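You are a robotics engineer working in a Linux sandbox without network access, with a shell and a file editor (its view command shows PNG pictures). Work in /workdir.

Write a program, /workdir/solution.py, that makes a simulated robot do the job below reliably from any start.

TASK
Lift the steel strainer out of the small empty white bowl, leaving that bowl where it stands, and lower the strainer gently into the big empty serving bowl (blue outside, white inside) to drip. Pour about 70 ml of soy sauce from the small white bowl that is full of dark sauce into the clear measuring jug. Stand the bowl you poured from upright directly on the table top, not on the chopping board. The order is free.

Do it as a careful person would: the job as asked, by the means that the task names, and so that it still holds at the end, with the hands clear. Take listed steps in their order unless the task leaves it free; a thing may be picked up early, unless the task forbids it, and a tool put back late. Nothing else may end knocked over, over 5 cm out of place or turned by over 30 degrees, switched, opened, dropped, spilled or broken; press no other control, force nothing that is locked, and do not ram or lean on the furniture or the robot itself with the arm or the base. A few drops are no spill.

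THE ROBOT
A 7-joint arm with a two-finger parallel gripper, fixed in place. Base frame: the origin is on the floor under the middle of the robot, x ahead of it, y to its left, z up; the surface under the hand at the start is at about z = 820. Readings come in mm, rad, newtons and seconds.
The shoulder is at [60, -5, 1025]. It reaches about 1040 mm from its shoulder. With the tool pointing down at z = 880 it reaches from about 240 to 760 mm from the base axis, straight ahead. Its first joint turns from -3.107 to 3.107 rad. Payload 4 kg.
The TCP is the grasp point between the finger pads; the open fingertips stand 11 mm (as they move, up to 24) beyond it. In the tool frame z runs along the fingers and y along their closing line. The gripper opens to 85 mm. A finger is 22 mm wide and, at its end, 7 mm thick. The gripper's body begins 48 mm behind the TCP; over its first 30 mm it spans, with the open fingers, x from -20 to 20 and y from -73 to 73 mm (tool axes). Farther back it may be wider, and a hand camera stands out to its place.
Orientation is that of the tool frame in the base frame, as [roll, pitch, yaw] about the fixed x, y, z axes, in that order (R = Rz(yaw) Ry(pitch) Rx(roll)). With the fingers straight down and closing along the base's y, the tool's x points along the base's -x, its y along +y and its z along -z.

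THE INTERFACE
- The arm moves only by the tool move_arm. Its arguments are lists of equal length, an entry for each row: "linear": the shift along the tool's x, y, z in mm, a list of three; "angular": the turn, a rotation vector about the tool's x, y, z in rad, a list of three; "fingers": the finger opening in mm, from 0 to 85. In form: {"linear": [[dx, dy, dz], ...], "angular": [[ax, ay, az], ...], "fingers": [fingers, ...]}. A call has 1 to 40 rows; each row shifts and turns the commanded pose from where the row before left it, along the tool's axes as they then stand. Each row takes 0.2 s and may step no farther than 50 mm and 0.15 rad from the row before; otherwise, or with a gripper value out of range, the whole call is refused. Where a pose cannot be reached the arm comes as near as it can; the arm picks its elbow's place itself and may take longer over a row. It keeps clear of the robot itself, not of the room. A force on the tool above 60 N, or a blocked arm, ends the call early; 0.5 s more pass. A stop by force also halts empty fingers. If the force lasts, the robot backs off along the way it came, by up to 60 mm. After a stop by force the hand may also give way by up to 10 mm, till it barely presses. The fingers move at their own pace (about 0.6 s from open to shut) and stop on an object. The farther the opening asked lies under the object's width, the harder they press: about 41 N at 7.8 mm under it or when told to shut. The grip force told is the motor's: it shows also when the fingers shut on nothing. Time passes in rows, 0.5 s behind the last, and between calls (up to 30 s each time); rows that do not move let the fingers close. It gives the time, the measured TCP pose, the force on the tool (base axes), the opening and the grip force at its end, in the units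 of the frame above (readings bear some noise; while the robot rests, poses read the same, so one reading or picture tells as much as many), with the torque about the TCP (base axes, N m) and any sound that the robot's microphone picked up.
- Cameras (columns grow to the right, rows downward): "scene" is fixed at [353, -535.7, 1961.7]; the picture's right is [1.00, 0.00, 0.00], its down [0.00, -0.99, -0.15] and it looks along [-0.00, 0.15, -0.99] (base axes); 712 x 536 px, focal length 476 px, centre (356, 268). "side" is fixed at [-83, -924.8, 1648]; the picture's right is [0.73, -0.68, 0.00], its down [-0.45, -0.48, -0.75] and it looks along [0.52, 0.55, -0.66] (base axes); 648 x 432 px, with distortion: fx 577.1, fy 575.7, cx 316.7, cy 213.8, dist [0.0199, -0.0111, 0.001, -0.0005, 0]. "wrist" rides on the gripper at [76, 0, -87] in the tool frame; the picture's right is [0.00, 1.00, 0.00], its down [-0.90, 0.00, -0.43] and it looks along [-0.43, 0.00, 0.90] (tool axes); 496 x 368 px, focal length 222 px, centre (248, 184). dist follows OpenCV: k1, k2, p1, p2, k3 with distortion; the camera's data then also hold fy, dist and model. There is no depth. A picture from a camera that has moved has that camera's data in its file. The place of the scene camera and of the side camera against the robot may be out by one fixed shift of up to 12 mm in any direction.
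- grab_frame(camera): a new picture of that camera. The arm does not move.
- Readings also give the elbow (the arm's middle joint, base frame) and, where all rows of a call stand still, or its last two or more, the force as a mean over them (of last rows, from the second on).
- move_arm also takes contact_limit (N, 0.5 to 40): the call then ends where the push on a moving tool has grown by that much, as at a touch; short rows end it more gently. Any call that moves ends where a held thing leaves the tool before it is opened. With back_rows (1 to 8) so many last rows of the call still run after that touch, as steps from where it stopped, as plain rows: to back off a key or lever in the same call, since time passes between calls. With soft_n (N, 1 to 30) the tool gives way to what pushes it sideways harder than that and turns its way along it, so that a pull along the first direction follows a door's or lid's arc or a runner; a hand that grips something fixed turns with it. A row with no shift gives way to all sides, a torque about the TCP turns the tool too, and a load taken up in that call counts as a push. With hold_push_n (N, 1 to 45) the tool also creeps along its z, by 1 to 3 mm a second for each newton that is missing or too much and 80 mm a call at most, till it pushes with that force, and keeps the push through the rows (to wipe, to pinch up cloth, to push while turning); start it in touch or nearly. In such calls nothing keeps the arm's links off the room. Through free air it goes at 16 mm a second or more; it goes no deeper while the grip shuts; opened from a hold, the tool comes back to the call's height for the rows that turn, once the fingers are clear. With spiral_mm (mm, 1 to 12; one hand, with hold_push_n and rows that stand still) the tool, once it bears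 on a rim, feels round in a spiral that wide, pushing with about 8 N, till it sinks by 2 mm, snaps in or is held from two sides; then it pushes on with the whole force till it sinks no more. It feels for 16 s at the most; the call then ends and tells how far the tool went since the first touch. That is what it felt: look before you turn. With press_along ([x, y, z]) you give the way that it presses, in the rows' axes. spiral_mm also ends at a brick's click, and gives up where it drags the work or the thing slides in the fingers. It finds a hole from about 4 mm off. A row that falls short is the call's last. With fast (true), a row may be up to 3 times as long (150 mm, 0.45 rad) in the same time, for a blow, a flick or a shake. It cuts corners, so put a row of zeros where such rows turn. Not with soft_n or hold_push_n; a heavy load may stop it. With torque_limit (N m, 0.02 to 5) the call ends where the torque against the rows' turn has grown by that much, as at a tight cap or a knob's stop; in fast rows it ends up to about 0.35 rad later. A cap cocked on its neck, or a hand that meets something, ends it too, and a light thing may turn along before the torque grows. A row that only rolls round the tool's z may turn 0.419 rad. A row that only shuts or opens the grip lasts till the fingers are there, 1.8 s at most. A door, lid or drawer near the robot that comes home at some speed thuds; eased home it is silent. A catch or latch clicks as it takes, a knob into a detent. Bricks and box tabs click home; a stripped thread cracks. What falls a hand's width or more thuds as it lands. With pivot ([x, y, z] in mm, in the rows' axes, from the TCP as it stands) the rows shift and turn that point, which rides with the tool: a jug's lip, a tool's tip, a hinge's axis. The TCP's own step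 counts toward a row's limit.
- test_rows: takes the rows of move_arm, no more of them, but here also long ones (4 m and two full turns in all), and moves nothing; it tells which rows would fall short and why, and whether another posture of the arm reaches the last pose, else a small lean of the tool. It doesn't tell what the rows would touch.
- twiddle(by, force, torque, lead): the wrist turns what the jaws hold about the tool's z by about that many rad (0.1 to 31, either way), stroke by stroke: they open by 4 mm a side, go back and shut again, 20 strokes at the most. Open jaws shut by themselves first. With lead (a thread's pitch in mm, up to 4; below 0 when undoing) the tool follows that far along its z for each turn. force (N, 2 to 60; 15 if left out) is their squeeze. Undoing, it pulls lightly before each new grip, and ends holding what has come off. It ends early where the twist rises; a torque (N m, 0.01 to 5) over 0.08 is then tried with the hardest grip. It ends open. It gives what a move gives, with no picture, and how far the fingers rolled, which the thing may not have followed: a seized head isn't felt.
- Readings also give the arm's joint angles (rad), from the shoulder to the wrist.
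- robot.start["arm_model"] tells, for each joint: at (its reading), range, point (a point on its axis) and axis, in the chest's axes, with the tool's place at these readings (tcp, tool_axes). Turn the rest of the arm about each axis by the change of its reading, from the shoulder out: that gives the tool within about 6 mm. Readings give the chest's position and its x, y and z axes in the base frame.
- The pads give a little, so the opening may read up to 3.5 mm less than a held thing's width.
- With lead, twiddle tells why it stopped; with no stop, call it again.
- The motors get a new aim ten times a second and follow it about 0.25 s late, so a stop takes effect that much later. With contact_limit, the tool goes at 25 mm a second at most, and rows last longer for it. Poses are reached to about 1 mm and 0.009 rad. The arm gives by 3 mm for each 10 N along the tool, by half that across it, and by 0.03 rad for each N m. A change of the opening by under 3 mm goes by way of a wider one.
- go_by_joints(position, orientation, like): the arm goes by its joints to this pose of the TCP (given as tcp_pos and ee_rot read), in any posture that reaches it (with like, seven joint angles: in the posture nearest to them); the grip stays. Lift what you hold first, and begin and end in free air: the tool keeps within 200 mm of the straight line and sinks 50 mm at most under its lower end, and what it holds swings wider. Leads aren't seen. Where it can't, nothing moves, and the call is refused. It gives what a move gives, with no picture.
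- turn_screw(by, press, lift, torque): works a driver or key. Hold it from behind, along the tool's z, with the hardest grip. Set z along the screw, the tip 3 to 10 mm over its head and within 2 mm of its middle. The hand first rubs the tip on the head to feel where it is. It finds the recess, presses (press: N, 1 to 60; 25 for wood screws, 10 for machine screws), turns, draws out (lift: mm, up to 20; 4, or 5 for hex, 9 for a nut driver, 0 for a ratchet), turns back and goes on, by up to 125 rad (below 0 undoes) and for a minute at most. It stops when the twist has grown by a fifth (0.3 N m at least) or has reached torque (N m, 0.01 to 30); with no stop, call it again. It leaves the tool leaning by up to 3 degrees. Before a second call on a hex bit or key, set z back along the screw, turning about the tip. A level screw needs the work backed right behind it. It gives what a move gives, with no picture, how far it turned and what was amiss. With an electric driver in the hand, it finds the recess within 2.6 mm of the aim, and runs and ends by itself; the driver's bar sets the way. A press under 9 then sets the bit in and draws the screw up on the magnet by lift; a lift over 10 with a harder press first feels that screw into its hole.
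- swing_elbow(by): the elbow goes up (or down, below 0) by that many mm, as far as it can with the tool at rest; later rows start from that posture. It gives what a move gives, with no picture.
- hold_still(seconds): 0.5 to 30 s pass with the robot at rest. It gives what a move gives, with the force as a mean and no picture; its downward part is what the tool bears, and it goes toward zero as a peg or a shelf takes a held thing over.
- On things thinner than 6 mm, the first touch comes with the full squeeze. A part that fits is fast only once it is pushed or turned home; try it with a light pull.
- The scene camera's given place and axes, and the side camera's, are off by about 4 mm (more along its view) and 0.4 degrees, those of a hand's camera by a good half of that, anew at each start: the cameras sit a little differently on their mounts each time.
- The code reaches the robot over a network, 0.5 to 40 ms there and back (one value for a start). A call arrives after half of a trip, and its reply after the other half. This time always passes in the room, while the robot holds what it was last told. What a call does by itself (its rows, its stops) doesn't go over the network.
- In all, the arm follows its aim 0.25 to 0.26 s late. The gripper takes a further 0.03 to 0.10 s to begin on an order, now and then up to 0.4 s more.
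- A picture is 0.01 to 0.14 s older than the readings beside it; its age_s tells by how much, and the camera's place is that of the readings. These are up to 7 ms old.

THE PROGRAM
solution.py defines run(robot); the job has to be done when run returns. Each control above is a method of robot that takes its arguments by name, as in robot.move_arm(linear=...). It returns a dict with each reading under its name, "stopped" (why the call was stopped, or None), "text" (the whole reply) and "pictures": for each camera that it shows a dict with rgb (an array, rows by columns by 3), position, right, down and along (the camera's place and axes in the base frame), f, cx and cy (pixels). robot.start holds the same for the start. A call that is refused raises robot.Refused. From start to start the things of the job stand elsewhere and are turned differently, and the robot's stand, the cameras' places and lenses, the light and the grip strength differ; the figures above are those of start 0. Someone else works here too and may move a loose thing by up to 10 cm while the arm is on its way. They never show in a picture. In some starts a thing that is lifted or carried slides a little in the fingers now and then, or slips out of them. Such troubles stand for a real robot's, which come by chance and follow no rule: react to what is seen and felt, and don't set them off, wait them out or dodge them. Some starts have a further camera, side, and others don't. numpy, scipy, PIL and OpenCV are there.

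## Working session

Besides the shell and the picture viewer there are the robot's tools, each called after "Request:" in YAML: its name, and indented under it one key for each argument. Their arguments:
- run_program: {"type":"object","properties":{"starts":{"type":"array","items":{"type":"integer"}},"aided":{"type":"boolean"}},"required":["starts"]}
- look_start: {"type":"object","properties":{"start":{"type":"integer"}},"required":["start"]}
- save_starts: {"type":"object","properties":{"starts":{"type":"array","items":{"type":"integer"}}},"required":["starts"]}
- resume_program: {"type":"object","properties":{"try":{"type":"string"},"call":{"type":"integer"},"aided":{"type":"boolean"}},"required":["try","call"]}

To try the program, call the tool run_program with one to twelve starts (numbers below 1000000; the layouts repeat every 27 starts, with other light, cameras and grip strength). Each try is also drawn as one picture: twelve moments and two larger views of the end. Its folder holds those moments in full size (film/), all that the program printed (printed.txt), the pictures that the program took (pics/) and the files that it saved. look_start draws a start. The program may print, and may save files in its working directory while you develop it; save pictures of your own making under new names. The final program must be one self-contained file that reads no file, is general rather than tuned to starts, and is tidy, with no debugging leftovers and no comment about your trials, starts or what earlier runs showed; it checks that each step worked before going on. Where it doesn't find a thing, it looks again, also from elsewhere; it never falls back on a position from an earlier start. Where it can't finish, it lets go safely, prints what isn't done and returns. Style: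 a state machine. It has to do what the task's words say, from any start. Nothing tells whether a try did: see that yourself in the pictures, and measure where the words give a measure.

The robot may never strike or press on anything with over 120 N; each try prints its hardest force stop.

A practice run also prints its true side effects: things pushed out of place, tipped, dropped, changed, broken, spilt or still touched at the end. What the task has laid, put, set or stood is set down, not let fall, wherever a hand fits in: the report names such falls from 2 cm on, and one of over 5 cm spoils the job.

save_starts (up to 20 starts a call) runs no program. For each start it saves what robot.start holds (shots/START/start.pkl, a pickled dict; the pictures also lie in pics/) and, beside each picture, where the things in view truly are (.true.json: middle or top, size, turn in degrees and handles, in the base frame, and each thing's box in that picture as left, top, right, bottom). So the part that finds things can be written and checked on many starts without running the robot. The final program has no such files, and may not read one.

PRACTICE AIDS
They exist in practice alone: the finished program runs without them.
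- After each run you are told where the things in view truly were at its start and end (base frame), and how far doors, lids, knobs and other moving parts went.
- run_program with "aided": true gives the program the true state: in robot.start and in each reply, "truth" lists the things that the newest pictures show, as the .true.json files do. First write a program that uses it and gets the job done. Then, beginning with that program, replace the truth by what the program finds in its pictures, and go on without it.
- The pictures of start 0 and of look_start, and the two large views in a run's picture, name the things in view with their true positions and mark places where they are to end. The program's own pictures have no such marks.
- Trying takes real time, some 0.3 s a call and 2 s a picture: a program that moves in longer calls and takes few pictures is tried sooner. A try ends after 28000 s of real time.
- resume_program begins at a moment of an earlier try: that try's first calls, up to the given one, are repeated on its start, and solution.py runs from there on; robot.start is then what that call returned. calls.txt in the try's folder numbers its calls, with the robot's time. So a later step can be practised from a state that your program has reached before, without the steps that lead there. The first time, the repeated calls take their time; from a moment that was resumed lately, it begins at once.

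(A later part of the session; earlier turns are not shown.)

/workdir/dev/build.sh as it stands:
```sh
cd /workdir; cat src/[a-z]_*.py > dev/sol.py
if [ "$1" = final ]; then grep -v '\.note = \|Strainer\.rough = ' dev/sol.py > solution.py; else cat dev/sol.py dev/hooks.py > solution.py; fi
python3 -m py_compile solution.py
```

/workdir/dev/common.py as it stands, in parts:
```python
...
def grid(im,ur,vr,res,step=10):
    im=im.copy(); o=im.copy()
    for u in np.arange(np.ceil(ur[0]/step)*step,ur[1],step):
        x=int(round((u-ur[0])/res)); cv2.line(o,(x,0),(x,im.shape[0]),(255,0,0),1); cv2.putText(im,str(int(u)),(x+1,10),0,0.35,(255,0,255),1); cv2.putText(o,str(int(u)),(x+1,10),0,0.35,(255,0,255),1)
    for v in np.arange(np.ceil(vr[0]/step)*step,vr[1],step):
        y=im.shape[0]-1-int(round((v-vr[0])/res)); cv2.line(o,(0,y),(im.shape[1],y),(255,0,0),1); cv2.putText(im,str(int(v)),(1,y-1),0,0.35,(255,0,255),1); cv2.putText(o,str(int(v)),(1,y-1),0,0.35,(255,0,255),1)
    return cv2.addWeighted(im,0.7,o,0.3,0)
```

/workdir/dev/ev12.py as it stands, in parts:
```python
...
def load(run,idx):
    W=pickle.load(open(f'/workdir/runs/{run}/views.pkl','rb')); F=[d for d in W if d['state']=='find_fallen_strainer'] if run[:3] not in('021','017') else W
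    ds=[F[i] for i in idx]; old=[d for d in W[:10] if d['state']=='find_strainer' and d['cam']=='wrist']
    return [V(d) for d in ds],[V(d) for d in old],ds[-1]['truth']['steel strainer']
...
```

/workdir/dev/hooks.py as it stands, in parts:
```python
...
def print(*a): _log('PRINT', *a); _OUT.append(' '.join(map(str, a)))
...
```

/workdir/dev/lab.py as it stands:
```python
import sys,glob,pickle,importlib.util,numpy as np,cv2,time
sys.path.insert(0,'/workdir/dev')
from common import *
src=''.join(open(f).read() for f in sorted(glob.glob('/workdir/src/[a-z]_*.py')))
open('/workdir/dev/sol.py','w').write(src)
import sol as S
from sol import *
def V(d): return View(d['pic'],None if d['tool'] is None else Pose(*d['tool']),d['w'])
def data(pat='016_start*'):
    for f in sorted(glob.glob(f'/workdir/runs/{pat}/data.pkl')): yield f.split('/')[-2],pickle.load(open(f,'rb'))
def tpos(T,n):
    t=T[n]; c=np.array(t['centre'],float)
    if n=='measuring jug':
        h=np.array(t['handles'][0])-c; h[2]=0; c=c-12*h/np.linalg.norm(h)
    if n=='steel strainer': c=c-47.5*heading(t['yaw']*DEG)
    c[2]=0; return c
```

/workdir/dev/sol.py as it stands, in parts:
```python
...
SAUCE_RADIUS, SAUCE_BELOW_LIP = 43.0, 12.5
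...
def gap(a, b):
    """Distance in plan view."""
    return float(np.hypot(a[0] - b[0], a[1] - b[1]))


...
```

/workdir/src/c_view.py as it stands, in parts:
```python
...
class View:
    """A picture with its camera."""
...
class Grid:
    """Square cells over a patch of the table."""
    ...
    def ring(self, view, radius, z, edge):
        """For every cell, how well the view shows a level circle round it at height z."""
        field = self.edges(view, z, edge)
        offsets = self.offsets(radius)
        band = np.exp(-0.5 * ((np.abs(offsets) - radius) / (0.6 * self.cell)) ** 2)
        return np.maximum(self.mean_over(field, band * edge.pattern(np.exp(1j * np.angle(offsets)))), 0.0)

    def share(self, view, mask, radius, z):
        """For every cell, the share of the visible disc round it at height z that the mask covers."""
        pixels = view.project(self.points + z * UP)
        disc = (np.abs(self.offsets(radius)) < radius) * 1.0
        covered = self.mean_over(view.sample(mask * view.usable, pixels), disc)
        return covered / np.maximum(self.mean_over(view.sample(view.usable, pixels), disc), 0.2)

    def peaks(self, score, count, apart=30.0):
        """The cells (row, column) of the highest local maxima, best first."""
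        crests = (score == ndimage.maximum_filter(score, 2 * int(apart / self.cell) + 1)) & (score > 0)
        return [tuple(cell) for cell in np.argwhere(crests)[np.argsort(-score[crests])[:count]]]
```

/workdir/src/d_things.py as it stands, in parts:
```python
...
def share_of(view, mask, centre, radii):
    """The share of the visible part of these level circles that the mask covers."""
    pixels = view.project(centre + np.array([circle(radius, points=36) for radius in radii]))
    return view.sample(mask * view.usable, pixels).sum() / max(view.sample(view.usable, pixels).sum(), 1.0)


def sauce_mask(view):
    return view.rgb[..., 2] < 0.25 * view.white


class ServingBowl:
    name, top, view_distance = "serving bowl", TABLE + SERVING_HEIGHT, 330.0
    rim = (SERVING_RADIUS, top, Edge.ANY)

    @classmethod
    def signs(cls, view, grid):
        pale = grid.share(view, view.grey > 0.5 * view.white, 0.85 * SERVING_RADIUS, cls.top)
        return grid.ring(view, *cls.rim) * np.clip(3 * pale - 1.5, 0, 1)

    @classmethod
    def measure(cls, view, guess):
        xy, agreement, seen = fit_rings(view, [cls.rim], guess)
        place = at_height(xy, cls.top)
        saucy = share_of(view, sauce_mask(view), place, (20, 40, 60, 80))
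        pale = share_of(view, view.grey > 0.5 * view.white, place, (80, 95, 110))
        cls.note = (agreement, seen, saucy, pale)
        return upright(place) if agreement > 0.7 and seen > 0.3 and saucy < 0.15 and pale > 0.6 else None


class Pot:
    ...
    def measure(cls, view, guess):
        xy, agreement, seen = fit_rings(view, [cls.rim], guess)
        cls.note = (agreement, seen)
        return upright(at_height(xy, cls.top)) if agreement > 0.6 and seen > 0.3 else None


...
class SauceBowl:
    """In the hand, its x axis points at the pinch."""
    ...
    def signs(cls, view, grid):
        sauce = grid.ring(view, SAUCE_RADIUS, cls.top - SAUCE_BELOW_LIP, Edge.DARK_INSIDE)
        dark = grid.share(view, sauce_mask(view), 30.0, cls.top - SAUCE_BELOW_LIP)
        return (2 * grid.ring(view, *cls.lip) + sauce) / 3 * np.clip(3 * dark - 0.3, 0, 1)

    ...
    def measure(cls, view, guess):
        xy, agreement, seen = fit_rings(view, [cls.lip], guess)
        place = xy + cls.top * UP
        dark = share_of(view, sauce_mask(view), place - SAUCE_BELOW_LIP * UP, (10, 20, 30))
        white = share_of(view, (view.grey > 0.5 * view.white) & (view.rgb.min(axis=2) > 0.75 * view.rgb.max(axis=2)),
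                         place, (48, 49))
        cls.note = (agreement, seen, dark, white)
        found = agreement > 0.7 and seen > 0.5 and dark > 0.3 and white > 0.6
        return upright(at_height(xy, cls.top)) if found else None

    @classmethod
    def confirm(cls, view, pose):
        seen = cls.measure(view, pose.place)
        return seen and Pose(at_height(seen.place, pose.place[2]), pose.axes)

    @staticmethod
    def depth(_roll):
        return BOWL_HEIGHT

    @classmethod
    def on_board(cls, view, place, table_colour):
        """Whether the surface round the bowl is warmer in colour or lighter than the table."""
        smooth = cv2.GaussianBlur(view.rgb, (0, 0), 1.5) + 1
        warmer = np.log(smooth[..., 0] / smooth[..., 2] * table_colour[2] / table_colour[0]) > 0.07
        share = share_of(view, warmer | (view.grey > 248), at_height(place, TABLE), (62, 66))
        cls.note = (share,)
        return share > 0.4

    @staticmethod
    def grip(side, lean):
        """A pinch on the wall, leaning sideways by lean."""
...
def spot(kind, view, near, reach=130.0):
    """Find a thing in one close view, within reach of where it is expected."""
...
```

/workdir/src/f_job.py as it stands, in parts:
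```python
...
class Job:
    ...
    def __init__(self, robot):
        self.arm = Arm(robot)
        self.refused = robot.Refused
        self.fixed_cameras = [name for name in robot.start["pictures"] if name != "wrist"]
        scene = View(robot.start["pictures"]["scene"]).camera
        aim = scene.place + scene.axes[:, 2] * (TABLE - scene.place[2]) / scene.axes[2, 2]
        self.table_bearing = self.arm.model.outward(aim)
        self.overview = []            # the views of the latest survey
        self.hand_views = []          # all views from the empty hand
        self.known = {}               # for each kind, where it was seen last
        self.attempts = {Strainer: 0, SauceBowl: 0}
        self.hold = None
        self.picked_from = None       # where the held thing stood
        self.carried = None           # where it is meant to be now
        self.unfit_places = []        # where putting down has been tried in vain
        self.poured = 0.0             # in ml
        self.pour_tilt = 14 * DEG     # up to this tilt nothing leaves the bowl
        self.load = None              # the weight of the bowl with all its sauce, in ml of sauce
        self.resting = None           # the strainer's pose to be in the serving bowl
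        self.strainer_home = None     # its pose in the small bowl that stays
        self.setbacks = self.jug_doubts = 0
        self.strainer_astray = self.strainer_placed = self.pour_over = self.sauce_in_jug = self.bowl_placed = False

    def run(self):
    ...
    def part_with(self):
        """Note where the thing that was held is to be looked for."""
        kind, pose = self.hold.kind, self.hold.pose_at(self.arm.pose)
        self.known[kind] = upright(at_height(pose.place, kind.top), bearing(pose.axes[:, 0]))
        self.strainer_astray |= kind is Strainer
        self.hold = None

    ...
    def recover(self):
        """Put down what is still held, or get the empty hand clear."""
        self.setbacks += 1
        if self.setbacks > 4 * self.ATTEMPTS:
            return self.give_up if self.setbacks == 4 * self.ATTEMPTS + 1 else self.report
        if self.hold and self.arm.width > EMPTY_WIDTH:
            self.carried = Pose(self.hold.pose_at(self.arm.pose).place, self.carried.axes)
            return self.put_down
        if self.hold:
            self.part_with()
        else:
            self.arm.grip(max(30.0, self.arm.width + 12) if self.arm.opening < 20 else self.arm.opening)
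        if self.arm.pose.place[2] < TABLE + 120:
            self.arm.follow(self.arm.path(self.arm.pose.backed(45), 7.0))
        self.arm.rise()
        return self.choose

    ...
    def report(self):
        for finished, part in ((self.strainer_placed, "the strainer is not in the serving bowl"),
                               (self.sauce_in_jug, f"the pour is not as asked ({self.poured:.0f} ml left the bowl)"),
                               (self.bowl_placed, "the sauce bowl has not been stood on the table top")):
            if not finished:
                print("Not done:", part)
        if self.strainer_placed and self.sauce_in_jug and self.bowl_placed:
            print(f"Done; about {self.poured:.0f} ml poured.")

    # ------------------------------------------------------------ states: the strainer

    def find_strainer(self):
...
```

Request:
run_program:
  starts: [141,137,147,148,201,205]
  aided: true

```text
start 141: the program ran to its end; ended at 226 s after 136 calls; force stops 0; side effects: spilled 7 ml or g; something was spilt; picture: runs/032_start141/film.png
truly, at the start (base frame, mm): steel strainer middle [595.0, -376.0, 851.0], turned 142.0 degrees; serving bowl middle [469.0, -74.0, 870.0], turned -37.0 degrees; small bowl middle [671.0, -566.0, 841.0], turned -111.0 degrees; measuring jug middle [221.0, -370.0, 892.0], turned -155.0 degrees; work table top [587.0, -375.0, 820.0], turned -135.0 degrees
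truly, at the end (base frame, mm): steel strainer middle [595.0, -376.0, 851.0], turned 142.0 degrees; serving bowl middle [469.0, -74.0, 870.0], turned -37.0 degrees; small bowl middle [633.0, -568.0, 843.0], turned -154.0 degrees; measuring jug middle [221.0, -370.0, 892.0], turned -155.0 degrees; work table top [587.0, -375.0, 820.0], turned -135.0 degrees; chopping board middle [575.0, -455.0, 822.0], turned 47.0 degrees; small bowl middle [630.0, -411.0, 845.0], turned 47.0 degrees; green bowl middle [778.0, -643.0, 841.0], turned -135.0 degrees; lid middle [690.0, -760.0, 887.0], turned -125.0 degrees; salt jar middle [690.0, -760.0, 855.0], turned -125.0 degrees; aluminium pot middle [747.0, -326.0, 876.0], turned 47.0 degrees; lid middle [612.0, -824.0, 887.0], turned -141.0 degrees; sugar jar middle [612.0, -824.0, 855.0], turned -141.0 degrees; teaspoon middle [329.0, -605.0, 827.0], turned -35.0 degrees; sauce bottle middle [431.0, -785.0, 911.0], turned -147.0 degrees; lid middle [431.0, -785.0, 998.0], turned -147.0 degrees
lean -12 SLIP lift 7 at 69 in row 10: w 5.2 force [0.15, -0.08, 0.1]

start 137: the program ran to its end; ended at 88 s after 46 calls; force stops 0; side effects: spilled 51 ml or g; something was spilt; picture: runs/032_start137/film.png
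truly, at the start (base frame, mm): steel strainer middle [595.0, -376.0, 851.0], turned 142.0 degrees; serving bowl middle [568.0, 19.0, 870.0], turned 130.0 degrees; small bowl middle [609.0, -655.0, 841.0], turned -123.0 degrees; measuring jug middle [302.0, -180.0, 892.0], turned 18.0 degrees; work table top [587.0, -375.0, 820.0], turned -135.0 degrees
truly, at the end (base frame, mm): steel strainer middle [595.0, -376.0, 851.0], turned 142.0 degrees; serving bowl middle [568.0, 19.0, 870.0], turned 130.0 degrees; small bowl middle [569.0, -658.0, 841.0], turned -117.0 degrees; measuring jug middle [302.0, -180.0, 892.0], turned 18.0 degrees; work table top [587.0, -375.0, 820.0], turned -135.0 degrees; lid middle [690.0, -760.0, 887.0], turned -125.0 degrees; lid middle [612.0, -824.0, 887.0], turned -141.0 degrees; sauce bottle middle [431.0, -785.0, 911.0], turned -147.0 degrees; salt jar middle [690.0, -760.0, 855.0], turned -125.0 degrees; lid middle [431.0, -785.0, 998.0], turned -147.0 degrees; sugar jar middle [612.0, -824.0, 855.0], turned -141.0 degrees; chopping board middle [575.0, -455.0, 822.0], turned 47.0 degrees; green bowl middle [778.0, -643.0, 841.0], turned -135.0 degrees; teaspoon middle [329.0, -605.0, 827.0], turned -35.0 degrees; small bowl middle [630.0, -411.0, 845.0], turned 47.0 degrees; funnel middle [318.0, -856.0, 882.0], turned -95.0 degrees
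lean 24 SLIP lift 1 at 69  w 5.5 force [-0.27, -0.03, 0.04]

start 147: the program ran to its end; ended at 285 s after 182 calls; force stops 0; side effects: none; picture: runs/032_start147/film.png
truly, at the start (base frame, mm): steel strainer middle [489.0, -411.0, 851.0], turned 142.0 degrees; serving bowl middle [394.0, -134.0, 870.0], turned -43.0 degrees; small bowl middle [302.0, -423.0, 841.0], turned -35.0 degrees; measuring jug middle [48.0, -484.0, 892.0], turned 121.0 degrees; work table top [481.0, -410.0, 820.0], turned -135.0 degrees
truly, at the end (base frame, mm): steel strainer middle [489.0, -411.0, 851.0], turned 142.0 degrees; serving bowl middle [394.0, -134.0, 870.0], turned -43.0 degrees; small bowl middle [310.0, -446.0, 841.0], turned -61.0 degrees; measuring jug middle [48.0, -484.0, 892.0], turned 121.0 degrees; work table top [481.0, -410.0, 820.0], turned -135.0 degrees; teaspoon middle [223.0, -640.0, 827.0], turned -35.0 degrees; chopping board middle [469.0, -490.0, 822.0], turned 47.0 degrees; small bowl middle [524.0, -446.0, 845.0], turned 47.0 degrees; side plate middle [110.0, -732.0, 830.0], turned -135.0 degrees; sauce bottle middle [325.0, -820.0, 911.0], turned -147.0 degrees
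lean 0

start 148: the program ran to its end; ended at 63 s after 31 calls; force stops 0; side effects: none; picture: runs/032_start148/film.png
truly, at the start (base frame, mm): steel strainer middle [631.0, -411.0, 851.0], turned 142.0 degrees; serving bowl middle [608.0, -85.0, 870.0], turned -135.0 degrees; small bowl middle [540.0, -569.0, 845.0], turned 46.0 degrees; measuring jug middle [188.0, -446.0, 892.0], turned -78.0 degrees; work table top [622.0, -410.0, 820.0], turned -135.0 degrees
truly, at the end (base frame, mm): steel strainer middle [631.0, -411.0, 851.0], turned 142.0 degrees; serving bowl middle [608.0, -85.0, 870.0], turned -135.0 degrees; small bowl middle [543.0, -572.0, 845.0], turned 48.0 degrees; measuring jug middle [188.0, -446.0, 892.0], turned -78.0 degrees; work table top [622.0, -410.0, 820.0], turned -135.0 degrees; chopping board middle [610.0, -490.0, 822.0], turned 47.0 degrees; teaspoon middle [364.0, -640.0, 827.0], turned -35.0 degrees; small bowl middle [665.0, -446.0, 845.0], turned 47.0 degrees; sauce bottle middle [467.0, -820.0, 911.0], turned -147.0 degrees; lid middle [467.0, -820.0, 998.0], turned -147.0 degrees; side plate middle [251.0, -732.0, 830.0], turned -135.0 degrees; aluminium pot middle [782.0, -361.0, 876.0], turned 47.0 degrees; lid middle [725.0, -795.0, 887.0], turned -125.0 degrees; salt jar middle [725.0, -795.0, 855.0], turned -125.0 degrees; lid middle [647.0, -859.0, 887.0], turned -141.0 degrees; green bowl middle [813.0, -679.0, 841.0], turned -135.0 degrees
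lean 0 SLIP lift 0 at 52 in row 8:  w 5.2 force [0.07, 0.11, 0.05]

start 201: the program ran to its end; ended at 199 s after 121 calls; force stops 0; side effects: spilled 42 ml or g; something was spilt; picture: runs/032_start201/film.png
truly, at the start (base frame, mm): steel strainer middle [489.0, -411.0, 851.0], turned 142.0 degrees; serving bowl middle [394.0, -134.0, 870.0], turned -43.0 degrees; small bowl middle [302.0, -423.0, 841.0], turned -35.0 degrees; measuring jug middle [48.0, -484.0, 892.0], turned 121.0 degrees; work table top [481.0, -410.0, 820.0], turned -135.0 degrees
truly, at the end (base frame, mm): steel strainer middle [489.0, -411.0, 851.0], turned 142.0 degrees; serving bowl middle [394.0, -134.0, 870.0], turned -43.0 degrees; small bowl middle [271.0, -382.0, 841.0], turned -23.0 degrees; measuring jug middle [48.0, -484.0, 892.0], turned 121.0 degrees; work table top [481.0, -410.0, 820.0], turned -135.0 degrees; chopping board middle [469.0, -490.0, 822.0], turned 47.0 degrees; small bowl middle [524.0, -446.0, 845.0], turned 47.0 degrees; teaspoon middle [223.0, -640.0, 827.0], turned -35.0 degrees; aluminium pot middle [641.0, -361.0, 876.0], turned 47.0 degrees; side plate middle [110.0, -732.0, 830.0], turned -135.0 degrees
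lean 0 SLIP lift 6 at 66  w 5.2 force [-0.01, 0.07, 0.04]

start 205: the program ran to its end; ended at 114 s after 61 calls; force stops 0; side effects: none; picture: runs/032_start205/film.png
truly, at the start (base frame, mm): steel strainer middle [737.0, 105.0, 851.0], turned -173.0 degrees; serving bowl middle [437.0, 288.0, 870.0], turned 76.0 degrees; small bowl middle [894.0, -187.0, 841.0], turned -162.0 degrees; measuring jug middle [428.0, -291.0, 892.0], turned -77.0 degrees; work table top [730.0, 100.0, 820.0], turned -90.0 degrees
truly, at the end (base frame, mm): steel strainer middle [737.0, 105.0, 851.0], turned -173.0 degrees; serving bowl middle [437.0, 288.0, 870.0], turned 76.0 degrees; small bowl middle [885.0, -182.0, 841.0], turned -149.0 degrees; measuring jug middle [428.0, -291.0, 892.0], turned -77.0 degrees; work table top [730.0, 100.0, 820.0], turned -90.0 degrees; sauce bottle middle [910.0, -300.0, 911.0], turned -102.0 degrees; lid middle [910.0, -300.0, 998.0], turned -102.0 degrees; teaspoon middle [710.0, -245.0, 827.0], turned 10.0 degrees; lid middle [1065.0, -200.0, 887.0], turned -96.0 degrees; funnel middle [880.0, -430.0, 882.0], turned -50.0 degrees; sugar jar middle [1065.0, -200.0, 855.0], turned -96.0 degrees; side plate middle [695.0, -390.0, 830.0], turned -90.0 degrees; lid middle [1075.0, -100.0, 887.0], turned -80.0 degrees; chopping board middle [778.0, 35.0, 822.0], turned 92.0 degrees; salt jar middle [1075.0, -100.0, 855.0], turned -80.0 degrees; vinegar bottle middle [1060.0, -400.0, 911.0], turned -82.0 degrees
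lean 24 SLIP lift 2 at 61 in row 9:  w 5.6 force [0.02, 0.02, -0.11]
```

```bash
cd /workdir; cat dev/ev11.py; ls dev/ev*.py; grep -l likely_places dev/ev*.py; python3 - <<'E'
import cv2,numpy as np,glob,json
fs=sorted(glob.glob('runs/030_start205/pics/*_wrist.png'))
for f in fs[-62:-30]:
    j=json.load(open(f[:-4]+'.json')); print(f[-13:-10],np.round(j['position']),end=' | ')
E
```

```text
from lab import *
import importlib.util
src=''.join(open(f).read() for f in sorted(glob.glob('/tmp/src_old/[a-z]_*.py'))); open('/tmp/old.py','w').write(src); sys.path.insert(0,'/tmp'); import old
np.set_printoptions(precision=2,suppress=True,linewidth=200)
rng=np.random.default_rng(0); R={}
for f in sorted(glob.glob('/workdir/runs/023_*/views.pkl'))+sorted(glob.glob('/workdir/runs/018_*/views.pkl')):
    W=pickle.load(open(f,'rb')); L=open(f.replace('views.pkl','log.txt')).read().split('\n'); i=None; done=set()
    for l in L:
        if l.startswith('  pic'): i=int(l.split()[1])
        for K,n in (('ServingBowl','serving bowl'),('Jug','measuring jug'),('SauceBowl','small bowl'),('Strainer','steel strainer')):
            if l.startswith('   measure '+getattr(S,K).name) and 'None' not in l and (i,K) not in done and n in W[i]['truth']:
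                done.add((i,K)); d=W[i]; t=tpos(d['truth'],n); g=t+np.r_[rng.uniform(-3,3,2),0]; out=[]
                for M in (old,S):
                    v=M.View(d['pic'],None if d['tool'] is None else M.Pose(*d['tool']),d['w'])
                    if d['inside'] and v.tool: v.hide((v.tool@M.Pose(*d['inside']).shifted(d['offset'])).point((M.SauceBowl if d['w']<15 else M.Strainer).body))
                    p=getattr(M,K).measure(v,g); out+=[np.nan if p is None else gap(p.place,t),getattr(M,K).note[0]]
                R.setdefault((K,d['state']),[]).append(out)
for k,r in R.items():
    r=np.array(r); print(k,len(r),'miss',np.isnan(r[:,[0,2]]).sum(0),'mean',np.nanmean(r,0),'max',np.nanmax(r[:,[0,2]],0),'min agr',r[:,[1,3]].min(0))
dev/ev1.py
dev/ev10.py
dev/ev11.py
dev/ev12.py
dev/ev13.py
dev/ev2.py
dev/ev3.py
dev/ev4.py
dev/ev5.py
dev/ev6.py
dev/ev7.py
dev/ev8.py
dev/ev9.py
dev/ev1.py
220 [ 351. -320. 1167.] | 222 [ 354. -322. 1168.] | 227 [ 354. -322. 1168.] | 229 [ 356. -324. 1169.] | 234 [ 356. -324. 1169.] | 236 [ 360. -326. 1169.] | 241 [ 360. -326. 1169.] | 243 [ 362. -329. 1169.] | 248 [ 362. -329. 1170.] | 250 [ 363. -332. 1168.] | 255 [ 363. -332. 1168.] | 257 [ 364. -333. 1168.] | 263 [ 261. -253. 1109.] | 266 [ 279. -313. 1131.] | 268 [ 325. -355. 1153.] | 270 [ 446. -269. 1155.] | 272 [ 517. -117. 1153.] | 273 [ 517. -117. 1153.] | 275 [ 581.  -87. 1154.] | 277 [582. -88. 990.] | 279 [582. -88. 966.] | 287 [ 473.  -35. 1193.] | 291 [ 372.  329. 1390.] | 295 [ 513.   11. 1390.] | 297 [ 388. -313. 1390.] | 302 [ 477.  -36. 1193.] | 306 [ 872.  433. 1157.] | 310 [ 424. -283. 1193.] | 313 [ 248. -480. 1406.] | 317 [ 539. -189. 1406.] | 319 [ 528.  213. 1406.] | 321 [ 223.  488. 1406.] | 
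```

```bash
cd /workdir; cat dev/ev1.py | head -30; python3 - <<'E'
import cv2,numpy as np,glob,json
a=cv2.imread('runs/030_start205/pics/287_wrist.png'); 
fs=sorted(glob.glob('runs/029_start141/pics/*_wrist.png')); b=cv2.imread(fs[-2])
cv2.imwrite('dev/t.png',np.hstack([a,b]))
for im in (a,b): print(im[225:240,240:256].reshape(-1,3).mean(0)[::-1], np.percentile(im.mean(2),99))
E
```

```text
from lab import *
K={'serving bowl':ServingBowl,'measuring jug':Jug,'small bowl':SauceBowl,'steel strainer':Strainer}
grid=Grid((400,-200),800,2.5)
for run,D in data(sys.argv[1] if len(sys.argv)>1 else '016_start*'):
    t0=time.time()
    views=[V(D[n]) for n in D if n[:2] in('sv','sc')]
    T=D[[n for n in D if n[:2] in('sv','sc')][-1]]['truth']; out=[]
    for n,k in K.items():
        P=likely_places(k,views,grid,3); e=[gap(p,tpos(T,n)) for p in P]
        sc=[k.total[(grid.points[...,:2]==p[:2]).all(-1)][0] for p in P]
        out.append(f"{k.__name__[:5]} e{e[0]:.0f} {sc[0]:.2f}/{sc[1]:.2f}")
    print(run,len(views),' | '.join(out),f'{time.time()-t0:.1f}s')
[19.79166667 22.9        24.10416667] 240.33333333333334
[123.77916667 133.36666667 129.15833333] 209.33333333333334
```

View /workdir/dev/t.png

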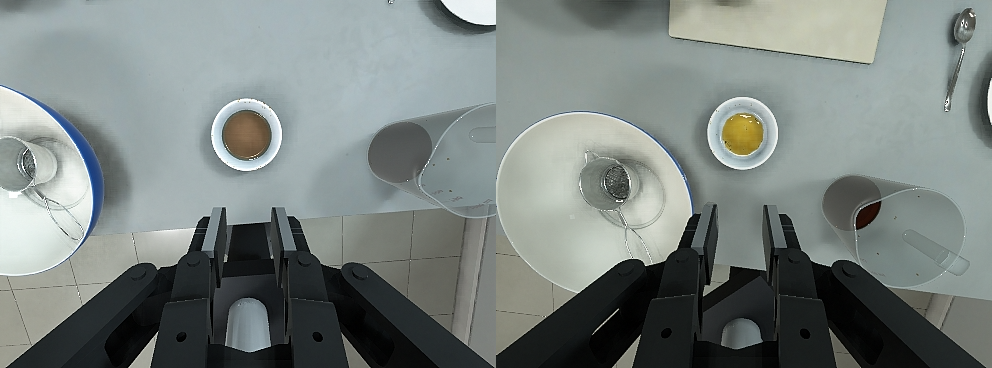

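```bash
cd /workdir; python3 - <<'E'
def sub(path, old, new, count=1):
    s = open(path).read()
    assert s.count(old) >= 1, (path, old)
    open(path, 'w').write(s.replace(old, new, count))
d,f='src/d_things.py','src/f_job.py'
sub(d,'''    @classmethod
    def signs(cls, view, grid):
        sauce = grid.ring(view, SAUCE_RADIUS''','''    @staticmethod
    def filling(view):
        """Sauce is dark where it is deep, and brown where it is shallow."""
        return sauce_mask(view) | (view.rgb[..., 2] < 0.6 * view.rgb[..., 0])

    @classmethod
    def signs(cls, view, grid):
        sauce = grid.ring(view, SAUCE_RADIUS''')
sub(d,"dark = grid.share(view, sauce_mask(view), 30.0,","dark = grid.share(view, cls.filling(view), 30.0,")
sub(d,"dark = share_of(view, sauce_mask(view), place - SAUCE_BELOW_LIP","dark = share_of(view, cls.filling(view), place - SAUCE_BELOW_LIP")
sub(f,"""        if self.hold:
            self.part_with()
        else:
""","""        if self.hold:
            self.bowl_fell |= self.hold.kind is SauceBowl
            self.part_with()
        else:
""")
sub(f,"""        self.strainer_astray = self.strainer_placed = self.pour_over = self.sauce_in_jug = self.bowl_placed = False
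""","""        self.strainer_astray = self.strainer_placed = False
        self.bowl_fell = self.pour_over = self.sauce_in_jug = self.bowl_placed = False
""")
sub(f,"""            print(f"Done; about {self.poured:.0f} ml poured.")
""","""            print(f"Done; about {self.poured:.0f} ml poured.")
        if self.bowl_fell:
            print("The sauce bowl slipped from the fingers on the way, and may have spilt some sauce.")
""")
E
cat > dev/ev14.py <<'E'
from lab import *
from multiprocessing import Pool
import json
def one(f):
    W=pickle.load(open(f,'rb')); out=[]
    ds=[d for d in W if d['state']=='find_strainer'][:]; k=max(i for i,d in enumerate(ds) if d['cam']!='wrist'); ds=ds[:k+1]
    views=[V(d) for d in ds]; t=tpos(ds[-1]['truth'],'small bowl'); grid=Grid((400,-200),800,2.5)
    new=SauceBowl.filling
    for fn in (sauce_mask,new):
        SauceBowl.filling=staticmethod(fn)
        total=ndimage.gaussian_filter(sum(ndimage.maximum_filter(SauceBowl.signs(v,grid),int((12 if v.tool else 30)/grid.cell))**2 for v in views),2)
        P=grid.peaks(total,3); out.append(f'e{gap(grid.points[P[0]],t):.0f} {total[P[0]]:.2f}/{total[P[1]]:.2f}')
    # false acceptance of the runners-up in any hand view
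    fa=0
    for c in P[1:]:
        for d in W:
            if d['cam']=='wrist' and d['inside'] is None and d['state']=='find_bowl':
                v=V(d); p=SauceBowl.measure(v,grid.points[c]); fa+=bool(p) and gap(p.place,tpos(d['truth'],'small bowl'))>20
    return f.split('/')[-2],out,fa
with Pool(2) as p:
    for r in p.map(one,sorted(glob.glob('/workdir/runs/023_*/views.pkl')+glob.glob('/workdir/runs/029_*/views.pkl'))): print(*r)
for f in ('030_start205/pics/287_wrist',):
    j=json.load(open(f'/workdir/runs/{f}.json')); j['rgb']=cv2.imread(f'/workdir/runs/{f}.png')[...,::-1]
    print(spot(SauceBowl,View(j),np.array([473,-33,0.])),SauceBowl.note)
E
cd dev; time python3 ev14.py
```

```text
023_start137 ['e8 4.04/0.41', 'e8 4.04/0.41'] 0
023_start138 ['e7 3.68/0.40', 'e7 3.68/0.40'] 0
023_start139 ['e4 2.71/0.26', 'e4 2.71/0.27'] 0
023_start140 ['e4 2.98/0.16', 'e4 2.98/0.16'] 0
023_start141 ['e4 3.40/0.32', 'e4 3.40/0.32'] 0
023_start142 ['e1 2.61/0.18', 'e1 2.61/0.20'] 0
023_start143 ['e2 2.63/0.19', 'e2 2.63/0.19'] 0
023_start144 ['e2 2.84/0.21', 'e2 2.84/0.21'] 0
023_start145 ['e3 2.87/0.21', 'e3 2.87/0.21'] 0
023_start146 ['e3 3.99/0.21', 'e3 3.99/0.21'] 0
023_start147 ['e3 3.50/0.21', 'e3 3.50/0.21'] 0
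023_start148 ['e3 2.87/0.20', 'e3 2.87/0.20'] 0
029_start137 ['e8 4.05/0.40', 'e8 4.05/0.40'] 0
029_start141 ['e4 3.36/0.32', 'e4 3.36/0.32'] 0
029_start147 ['e3 3.49/0.21', 'e3 3.49/0.21'] 0
029_start149 ['e5 3.41/0.42', 'e5 3.41/0.42'] 0
029_start150 ['e2 3.06/0.20', 'e2 3.06/0.20'] 0
029_start151 ['e9 3.59/0.31', 'e9 3.59/0.31'] 0
029_start152 ['e3 3.35/0.20', 'e3 3.35/0.20'] 0
029_start153 ['e7 2.63/0.15', 'e7 2.63/0.15'] 0
029_start154 ['e6 3.35/0.16', 'e6 3.35/0.16'] 0
029_start155 ['e4 3.37/0.48', 'e4 3.37/0.48'] 0
029_start156 ['e1 3.31/0.45', 'e1 3.31/0.45'] 0
029_start157 ['e2 3.22/0.16', 'e2 3.22/0.16'] 0
Pose(place=array([471.8681327 , -33.96085023, 864.        ]), axes=array([[1., 0., 0.],
       [0., 1., 0.],
       [0., 0., 1.]])) (np.float32(0.99232316), np.float32(1.0), np.float32(0.6779333), np.float32(1.0))
real	1m12.350s
user	2m0.168s
sys	0m12.852s
```

```bash
cd /workdir; sh dev/build.sh final; awk 'length>120{print FILENAME":"FNR": "$0}' solution.py; grep -c "note\b" solution.py; cp solution.py dev/final_v2.py
```

```text
0
```

Request:
run_program:
  starts: [212,213,214,215,216,217,218,219,220,221,222,223]

```text
start 212: the program ran to its end; ended at 799 s after 290 calls; force stops 0; side effects: bowl full tipped; spilled 48 ml or g; bowl full was dropped, not set down; something was spilt; picture: runs/033_start212/film.png
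truly, at the start (base frame, mm): steel strainer middle [595.0, -376.0, 851.0], turned 142.0 degrees; serving bowl middle [433.0, -131.0, 870.0], turned 57.0 degrees; small bowl middle [565.0, -674.0, 841.0], turned -82.0 degrees; measuring jug middle [142.0, -370.0, 892.0], turned -159.0 degrees; work table top [587.0, -375.0, 820.0], turned -135.0 degrees
truly, at the end (base frame, mm): steel strainer middle [416.0, -128.0, 861.0], turned 162.0 degrees; serving bowl middle [433.0, -131.0, 870.0], turned 57.0 degrees; small bowl middle [306.0, -221.0, 841.0], turned 95.0 degrees; measuring jug middle [142.0, -370.0, 892.0], turned -159.0 degrees; work table top [587.0, -375.0, 820.0], turned -135.0 degrees; right table drawer middle [216.0, -450.0, 721.0], slid to 0.0 (shut 0.0, open 320.0)
truly, parts that move: right table drawer slides from 0 (shut) to 320 (open) mm: 0 at the start, 0 to 0 on the way, 0 at the end; left table drawer slides from 0 (shut) to 320 (open) mm: 0 at the start, 0 to 0 on the way, 0 at the end
put_down: a move ended early (stopped in row 7: the held thing left the tool; the commanded pose is now the measured one)
find_bowl: the sauce bowl is not found
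find_bowl: the sauce bowl is not found
Not done: the pour is not as asked (74 ml left the bowl)
Not done: the sauce bowl has not been stood on the table top
The sauce bowl slipped from the fingers on the way, and may have spilt some sauce.

start 213: the program ran to its end; ended at 521 s after 152 calls; force stops 0; side effects: none; picture: runs/033_start213/film.png
truly, at the start (base frame, mm): steel strainer middle [595.0, -447.0, 851.0], turned 142.0 degrees; serving bowl middle [612.0, 0.0, 870.0], turned -49.0 degrees; small bowl middle [347.0, -452.0, 841.0], turned 18.0 degrees; measuring jug middle [149.0, -407.0, 892.0], turned 40.0 degrees; work table top [587.0, -445.0, 820.0], turned -135.0 degrees
truly, at the end (base frame, mm): steel strainer middle [595.0, 0.0, 862.0], turned -176.0 degrees; serving bowl middle [612.0, 0.0, 870.0], turned -49.0 degrees; small bowl middle [329.0, -264.0, 841.0], turned 6.0 degrees; measuring jug middle [149.0, -407.0, 892.0], turned 40.0 degrees; work table top [587.0, -445.0, 820.0], turned -135.0 degrees
Done; about 67 ml poured.

start 214: the program ran to its end; ended at 607 s after 162 calls; force stops 0; side effects: none; picture: runs/033_start214/film.png
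truly, at the start (base frame, mm): steel strainer middle [489.0, -411.0, 851.0], turned 142.0 degrees; serving bowl middle [544.0, 59.0, 870.0], turned -136.0 degrees; small bowl middle [490.0, -682.0, 841.0], turned -137.0 degrees; measuring jug middle [17.0, -425.0, 892.0], turned 60.0 degrees; work table top [481.0, -410.0, 820.0], turned -135.0 degrees
truly, at the end (base frame, mm): steel strainer middle [528.0, 55.0, 863.0], turned -165.0 degrees; serving bowl middle [544.0, 59.0, 870.0], turned -136.0 degrees; small bowl middle [223.0, -361.0, 841.0], turned -10.0 degrees; measuring jug middle [17.0, -425.0, 892.0], turned 60.0 degrees; work table top [481.0, -410.0, 820.0], turned -135.0 degrees
truly, parts that move: right table drawer slides from 0 (shut) to 320 (open) mm: 0 at the start, 0 to 0 on the way, 0 at the end
Done; about 70 ml poured.

start 215: the program ran to its end; ended at 586 s after 158 calls; force stops 0; side effects: none; picture: runs/033_start215/film.png
truly, at the start (base frame, mm): steel strainer middle [595.0, -376.0, 851.0], turned 142.0 degrees; serving bowl middle [461.0, -76.0, 870.0], turned 42.0 degrees; small bowl middle [631.0, -598.0, 841.0], turned 132.0 degrees; measuring jug middle [284.0, -418.0, 892.0], turned -136.0 degrees; work table top [587.0, -375.0, 820.0], turned -135.0 degrees
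truly, at the end (base frame, mm): steel strainer middle [445.0, -74.0, 863.0], turned 170.0 degrees; serving bowl middle [461.0, -76.0, 870.0], turned 42.0 degrees; small bowl middle [489.0, -277.0, 841.0], turned -128.0 degrees; measuring jug middle [284.0, -418.0, 892.0], turned -136.0 degrees; work table top [587.0, -375.0, 820.0], turned -135.0 degrees; teaspoon middle [329.0, -605.0, 827.0], turned -35.0 degrees; chopping board middle [575.0, -455.0, 822.0], turned 47.0 degrees; side plate middle [216.0, -696.0, 830.0], turned -135.0 degrees
Done; about 77 ml poured.

start 216: the program ran to its end; ended at 585 s after 158 calls; force stops 0; side effects: none; picture: runs/033_start216/film.png
truly, at the start (base frame, mm): steel strainer middle [595.0, -447.0, 851.0], turned 142.0 degrees; serving bowl middle [379.0, -223.0, 870.0], turned -139.0 degrees; small bowl middle [519.0, -758.0, 841.0], turned 61.0 degrees; measuring jug middle [208.0, -435.0, 892.0], turned 89.0 degrees; work table top [587.0, -445.0, 820.0], turned -135.0 degrees
truly, at the end (base frame, mm): steel strainer middle [365.0, -214.0, 861.0], turned 151.0 degrees; serving bowl middle [379.0, -223.0, 870.0], turned -139.0 degrees; small bowl middle [452.0, -403.0, 841.0], turned 127.0 degrees; measuring jug middle [208.0, -435.0, 892.0], turned 89.0 degrees; work table top [587.0, -445.0, 820.0], turned -135.0 degrees; teaspoon middle [329.0, -675.0, 827.0], turned -35.0 degrees
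Done; about 72 ml poured.

start 217: the program ran to its end; ended at 535 s after 158 calls; force stops 0; side effects: none; picture: runs/033_start217/film.png
truly, at the start (base frame, mm): steel strainer middle [631.0, -411.0, 851.0], turned 142.0 degrees; serving bowl middle [622.0, 45.0, 870.0], turned 45.0 degrees; small bowl middle [552.0, -579.0, 845.0], turned 65.0 degrees; measuring jug middle [265.0, -438.0, 892.0], turned 17.0 degrees; work table top [622.0, -410.0, 820.0], turned -135.0 degrees
truly, at the end (base frame, mm): steel strainer middle [606.0, 44.0, 860.0], turned -174.0 degrees; serving bowl middle [622.0, 45.0, 870.0], turned 45.0 degrees; small bowl middle [386.0, -246.0, 841.0], turned -147.0 degrees; measuring jug middle [265.0, -438.0, 892.0], turned 17.0 degrees; work table top [622.0, -410.0, 820.0], turned -135.0 degrees; teaspoon middle [364.0, -640.0, 827.0], turned -35.0 degrees
Done; about 66 ml poured.

start 218: the program ran to its end; ended at 933 s after 250 calls; force stops 0; side effects: spilled 48 ml or g; something was spilt; picture: runs/033_start218/film.png
truly, at the start (base frame, mm): steel strainer middle [595.0, -376.0, 851.0], turned 142.0 degrees; serving bowl middle [568.0, 19.0, 870.0], turned 130.0 degrees; small bowl middle [609.0, -655.0, 841.0], turned -123.0 degrees; measuring jug middle [302.0, -180.0, 892.0], turned 18.0 degrees; work table top [587.0, -375.0, 820.0], turned -135.0 degrees
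truly, at the end (base frame, mm): steel strainer middle [551.0, 19.0, 861.0], turned -177.0 degrees; serving bowl middle [568.0, 19.0, 870.0], turned 130.0 degrees; small bowl middle [396.0, -345.0, 841.0], turned -41.0 degrees; measuring jug middle [302.0, -180.0, 892.0], turned 18.0 degrees; work table top [587.0, -375.0, 820.0], turned -135.0 degrees
lift_bowl: a move ended early (stopped in row 10: the held thing left the tool; the commanded pose is now the measured one)
lift_bowl: a move ended early (stopped in row 10: the held thing left the tool; the commanded pose is now the measured one)
Not done: the pour is not as asked (58 ml left the bowl)
The sauce bowl slipped from the fingers on the way, and may have spilt some sauce.

start 219: the program ran to its end; ended at 527 s after 154 calls; force stops 0; side effects: none; picture: runs/033_start219/film.png
truly, at the start (base frame, mm): steel strainer middle [525.0, -447.0, 851.0], turned 142.0 degrees; serving bowl middle [380.0, -180.0, 870.0], turned 36.0 degrees; small bowl middle [404.0, -739.0, 841.0], turned -134.0 degrees; measuring jug middle [82.0, -433.0, 892.0], turned 97.0 degrees; work table top [516.0, -445.0, 820.0], turned -135.0 degrees
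truly, at the end (base frame, mm): steel strainer middle [363.0, -177.0, 861.0], turned 174.0 degrees; serving bowl middle [380.0, -180.0, 870.0], turned 36.0 degrees; small bowl middle [282.0, -390.0, 841.0], turned 5.0 degrees; measuring jug middle [82.0, -433.0, 892.0], turned 97.0 degrees; work table top [516.0, -445.0, 820.0], turned -135.0 degrees
truly, parts that move: right table drawer slides from 0 (shut) to 320 (open) mm: 0 at the start, 0 to 0 on the way, 0 at the end
Done; about 69 ml poured.

start 220: the program ran to its end; ended at 597 s after 158 calls; force stops 0; side effects: none; picture: runs/033_start220/film.png
truly, at the start (base frame, mm): steel strainer middle [637.0, 55.0, 851.0], turned -173.0 degrees; serving bowl middle [375.0, 152.0, 870.0], turned -179.0 degrees; small bowl middle [472.0, -89.0, 841.0], turned -9.0 degrees; measuring jug middle [304.0, -345.0, 892.0], turned -53.0 degrees; work table top [630.0, 50.0, 820.0], turned -90.0 degrees
truly, at the end (base frame, mm): steel strainer middle [367.0, 137.0, 860.0], turned -119.0 degrees; serving bowl middle [375.0, 152.0, 870.0], turned -179.0 degrees; small bowl middle [320.0, -118.0, 841.0], turned 121.0 degrees; measuring jug middle [304.0, -345.0, 892.0], turned -53.0 degrees; work table top [630.0, 50.0, 820.0], turned -90.0 degrees; right table drawer middle [421.0, -265.0, 721.0], slid to 0.0 (shut 0.0, open 320.0)
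truly, parts that move: right table drawer slides from 0 (shut) to 320 (open) mm: 0 at the start, 0 to 0 on the way, 0 at the end; left table drawer slides from 0 (shut) to 320 (open) mm: 0 at the start, 0 to 0 on the way, 0 at the end
Done; about 74 ml poured.

start 221: the program ran to its end; ended at 578 s after 154 calls; force stops 0; side effects: none; picture: runs/033_start221/film.png
truly, at the start (base frame, mm): steel strainer middle [595.0, -376.0, 851.0], turned 142.0 degrees; serving bowl middle [441.0, -118.0, 870.0], turned 160.0 degrees; small bowl middle [535.0, -516.0, 845.0], turned 167.0 degrees; measuring jug middle [189.0, -298.0, 892.0], turned -13.0 degrees; work table top [587.0, -375.0, 820.0], turned -135.0 degrees; small bowl middle [630.0, -411.0, 845.0], turned 47.0 degrees; chopping board middle [575.0, -455.0, 822.0], turned 47.0 degrees
truly, at the end (base frame, mm): steel strainer middle [424.0, -113.0, 861.0], turned 164.0 degrees; serving bowl middle [441.0, -118.0, 870.0], turned 160.0 degrees; small bowl middle [314.0, -448.0, 841.0], turned -142.0 degrees; measuring jug middle [189.0, -298.0, 892.0], turned -13.0 degrees; work table top [587.0, -375.0, 820.0], turned -135.0 degrees
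truly, parts that move: right table drawer slides from 0 (shut) to 320 (open) mm: 0 at the start, 0 to 0 on the way, 0 at the end
Done; about 80 ml poured.

start 222: the program ran to its end; ended at 531 s after 156 calls; force stops 0; side effects: none; picture: runs/033_start222/film.png
truly, at the start (base frame, mm): steel strainer middle [595.0, -376.0, 851.0], turned 142.0 degrees; serving bowl middle [469.0, -74.0, 870.0], turned -37.0 degrees; small bowl middle [671.0, -566.0, 841.0], turned -111.0 degrees; measuring jug middle [221.0, -370.0, 892.0], turned -155.0 degrees; work table top [587.0, -375.0, 820.0], turned -135.0 degrees
truly, at the end (base frame, mm): steel strainer middle [452.0, -71.0, 861.0], turned 170.0 degrees; serving bowl middle [469.0, -74.0, 870.0], turned -37.0 degrees; small bowl middle [436.0, -314.0, 841.0], turned 30.0 degrees; measuring jug middle [221.0, -370.0, 892.0], turned -155.0 degrees; work table top [587.0, -375.0, 820.0], turned -135.0 degrees; teaspoon middle [329.0, -605.0, 827.0], turned -35.0 degrees
Done; about 70 ml poured.

start 223: the program ran to its end; ended at 465 s after 150 calls; force stops 0; side effects: none; picture: runs/033_start223/film.png
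truly, at the start (base frame, mm): steel strainer middle [637.0, 55.0, 851.0], turned -173.0 degrees; serving bowl middle [332.0, 247.0, 870.0], turned -175.0 degrees; small bowl middle [678.0, -99.0, 845.0], turned -13.0 degrees; measuring jug middle [327.0, -391.0, 892.0], turned -163.0 degrees; work table top [630.0, 50.0, 820.0], turned -90.0 degrees
truly, at the end (base frame, mm): steel strainer middle [326.0, 231.0, 860.0], turned -117.0 degrees; serving bowl middle [332.0, 247.0, 870.0], turned -175.0 degrees; small bowl middle [333.0, -137.0, 841.0], turned 98.0 degrees; measuring jug middle [327.0, -391.0, 892.0], turned -163.0 degrees; work table top [630.0, 50.0, 820.0], turned -90.0 degrees; side plate middle [595.0, -440.0, 830.0], turned -90.0 degrees; teaspoon middle [610.0, -295.0, 827.0], turned 10.0 degrees
truly, parts that move: right table drawer slides from 0 (shut) to 320 (open) mm: 0 at the start, 0 to 0 on the way, 0 at the end
Done; about 69 ml poured.
```

```bash
cd /workdir; python3 - <<'E'
import cv2,numpy as np,glob,json
fs=sorted(glob.glob('runs/033_start212/pics/*_wrist.png'))
sel=[f for f in fs if 100<=int(f[-13:-10])<=182]
ims=[]
for f in sel:
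    j=json.load(open(f[:-4]+'.json')); im=cv2.imread(f)[110:300,130:370].copy()
    cv2.putText(im,f"{f[-13:-10]} z{j['position'][2]:.0f}",(3,14),0,0.5,(0,255,255),1); ims.append(im)
while len(ims)%6: ims.append(ims[0]*0)
cv2.imwrite('dev/t.png',np.vstack([np.hstack(ims[i:i+6]) for i in range(0,len(ims),6)])); print(len(sel))
E
sed -n 82,160p runs/033_start212/calls.txt | awk '{printf "%s:%s:%s ", $1,$2,substr($4,1,4)}'
```

```text
23
82:146.4:move 83:146.4:grab 84:148.2:move 85:148.3:grab 86:150.9:move 87:150.9:grab 88:154.5:move 89:154.5:grab 90:159.2:move 91:159.3:grab 92:163.7:move 93:163.7:grab 94:167.9:move 95:168.0:grab 96:198.6:hold 97:229.1:hold 98:259.6:hold 99:259.7:grab 100:262.6:move 101:262.6:grab 102:264.6:move 103:264.6:grab 104:264.8:grab 105:267.6:move 106:267.6:grab 107:269.6:move 108:269.6:grab 109:274.2:hold 110:304.8:hold 111:335.3:hold 112:335.3:grab 113:337.5:move 114:337.6:grab 115:342.2:hold 116:372.7:hold 117:403.2:hold 118:403.3:grab 119:405.1:move 120:405.1:grab 121:409.7:hold 122:440.2:hold 123:470.8:hold 124:470.8:grab 125:472.4:move 126:472.4:grab 127:477.1:hold 128:507.6:hold 129:538.1:hold 130:538.2:grab 131:539.4:move 132:539.4:grab 133:544.0:hold 134:574.5:hold 135:605.1:hold 136:610.2:move 137:610.3:grab 138:613.8:hold 139:615.3:move 140:615.4:grab 141:619.0:move 142:619.7:move 143:620.6:move 144:622.9:go_b 145:623.6:move 146:623.7:grab 147:624.8:move 148:627.5:go_b 149:627.5:grab 150:627.5:grab 151:627.6:grab 152:630.3:go_b 153:630.4:grab 154:633.2:go_b 155:633.2:grab 156:633.3:grab 157:633.4:grab 158:638.8:go_b 159:639.6:move 160:639.6:grab 
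```

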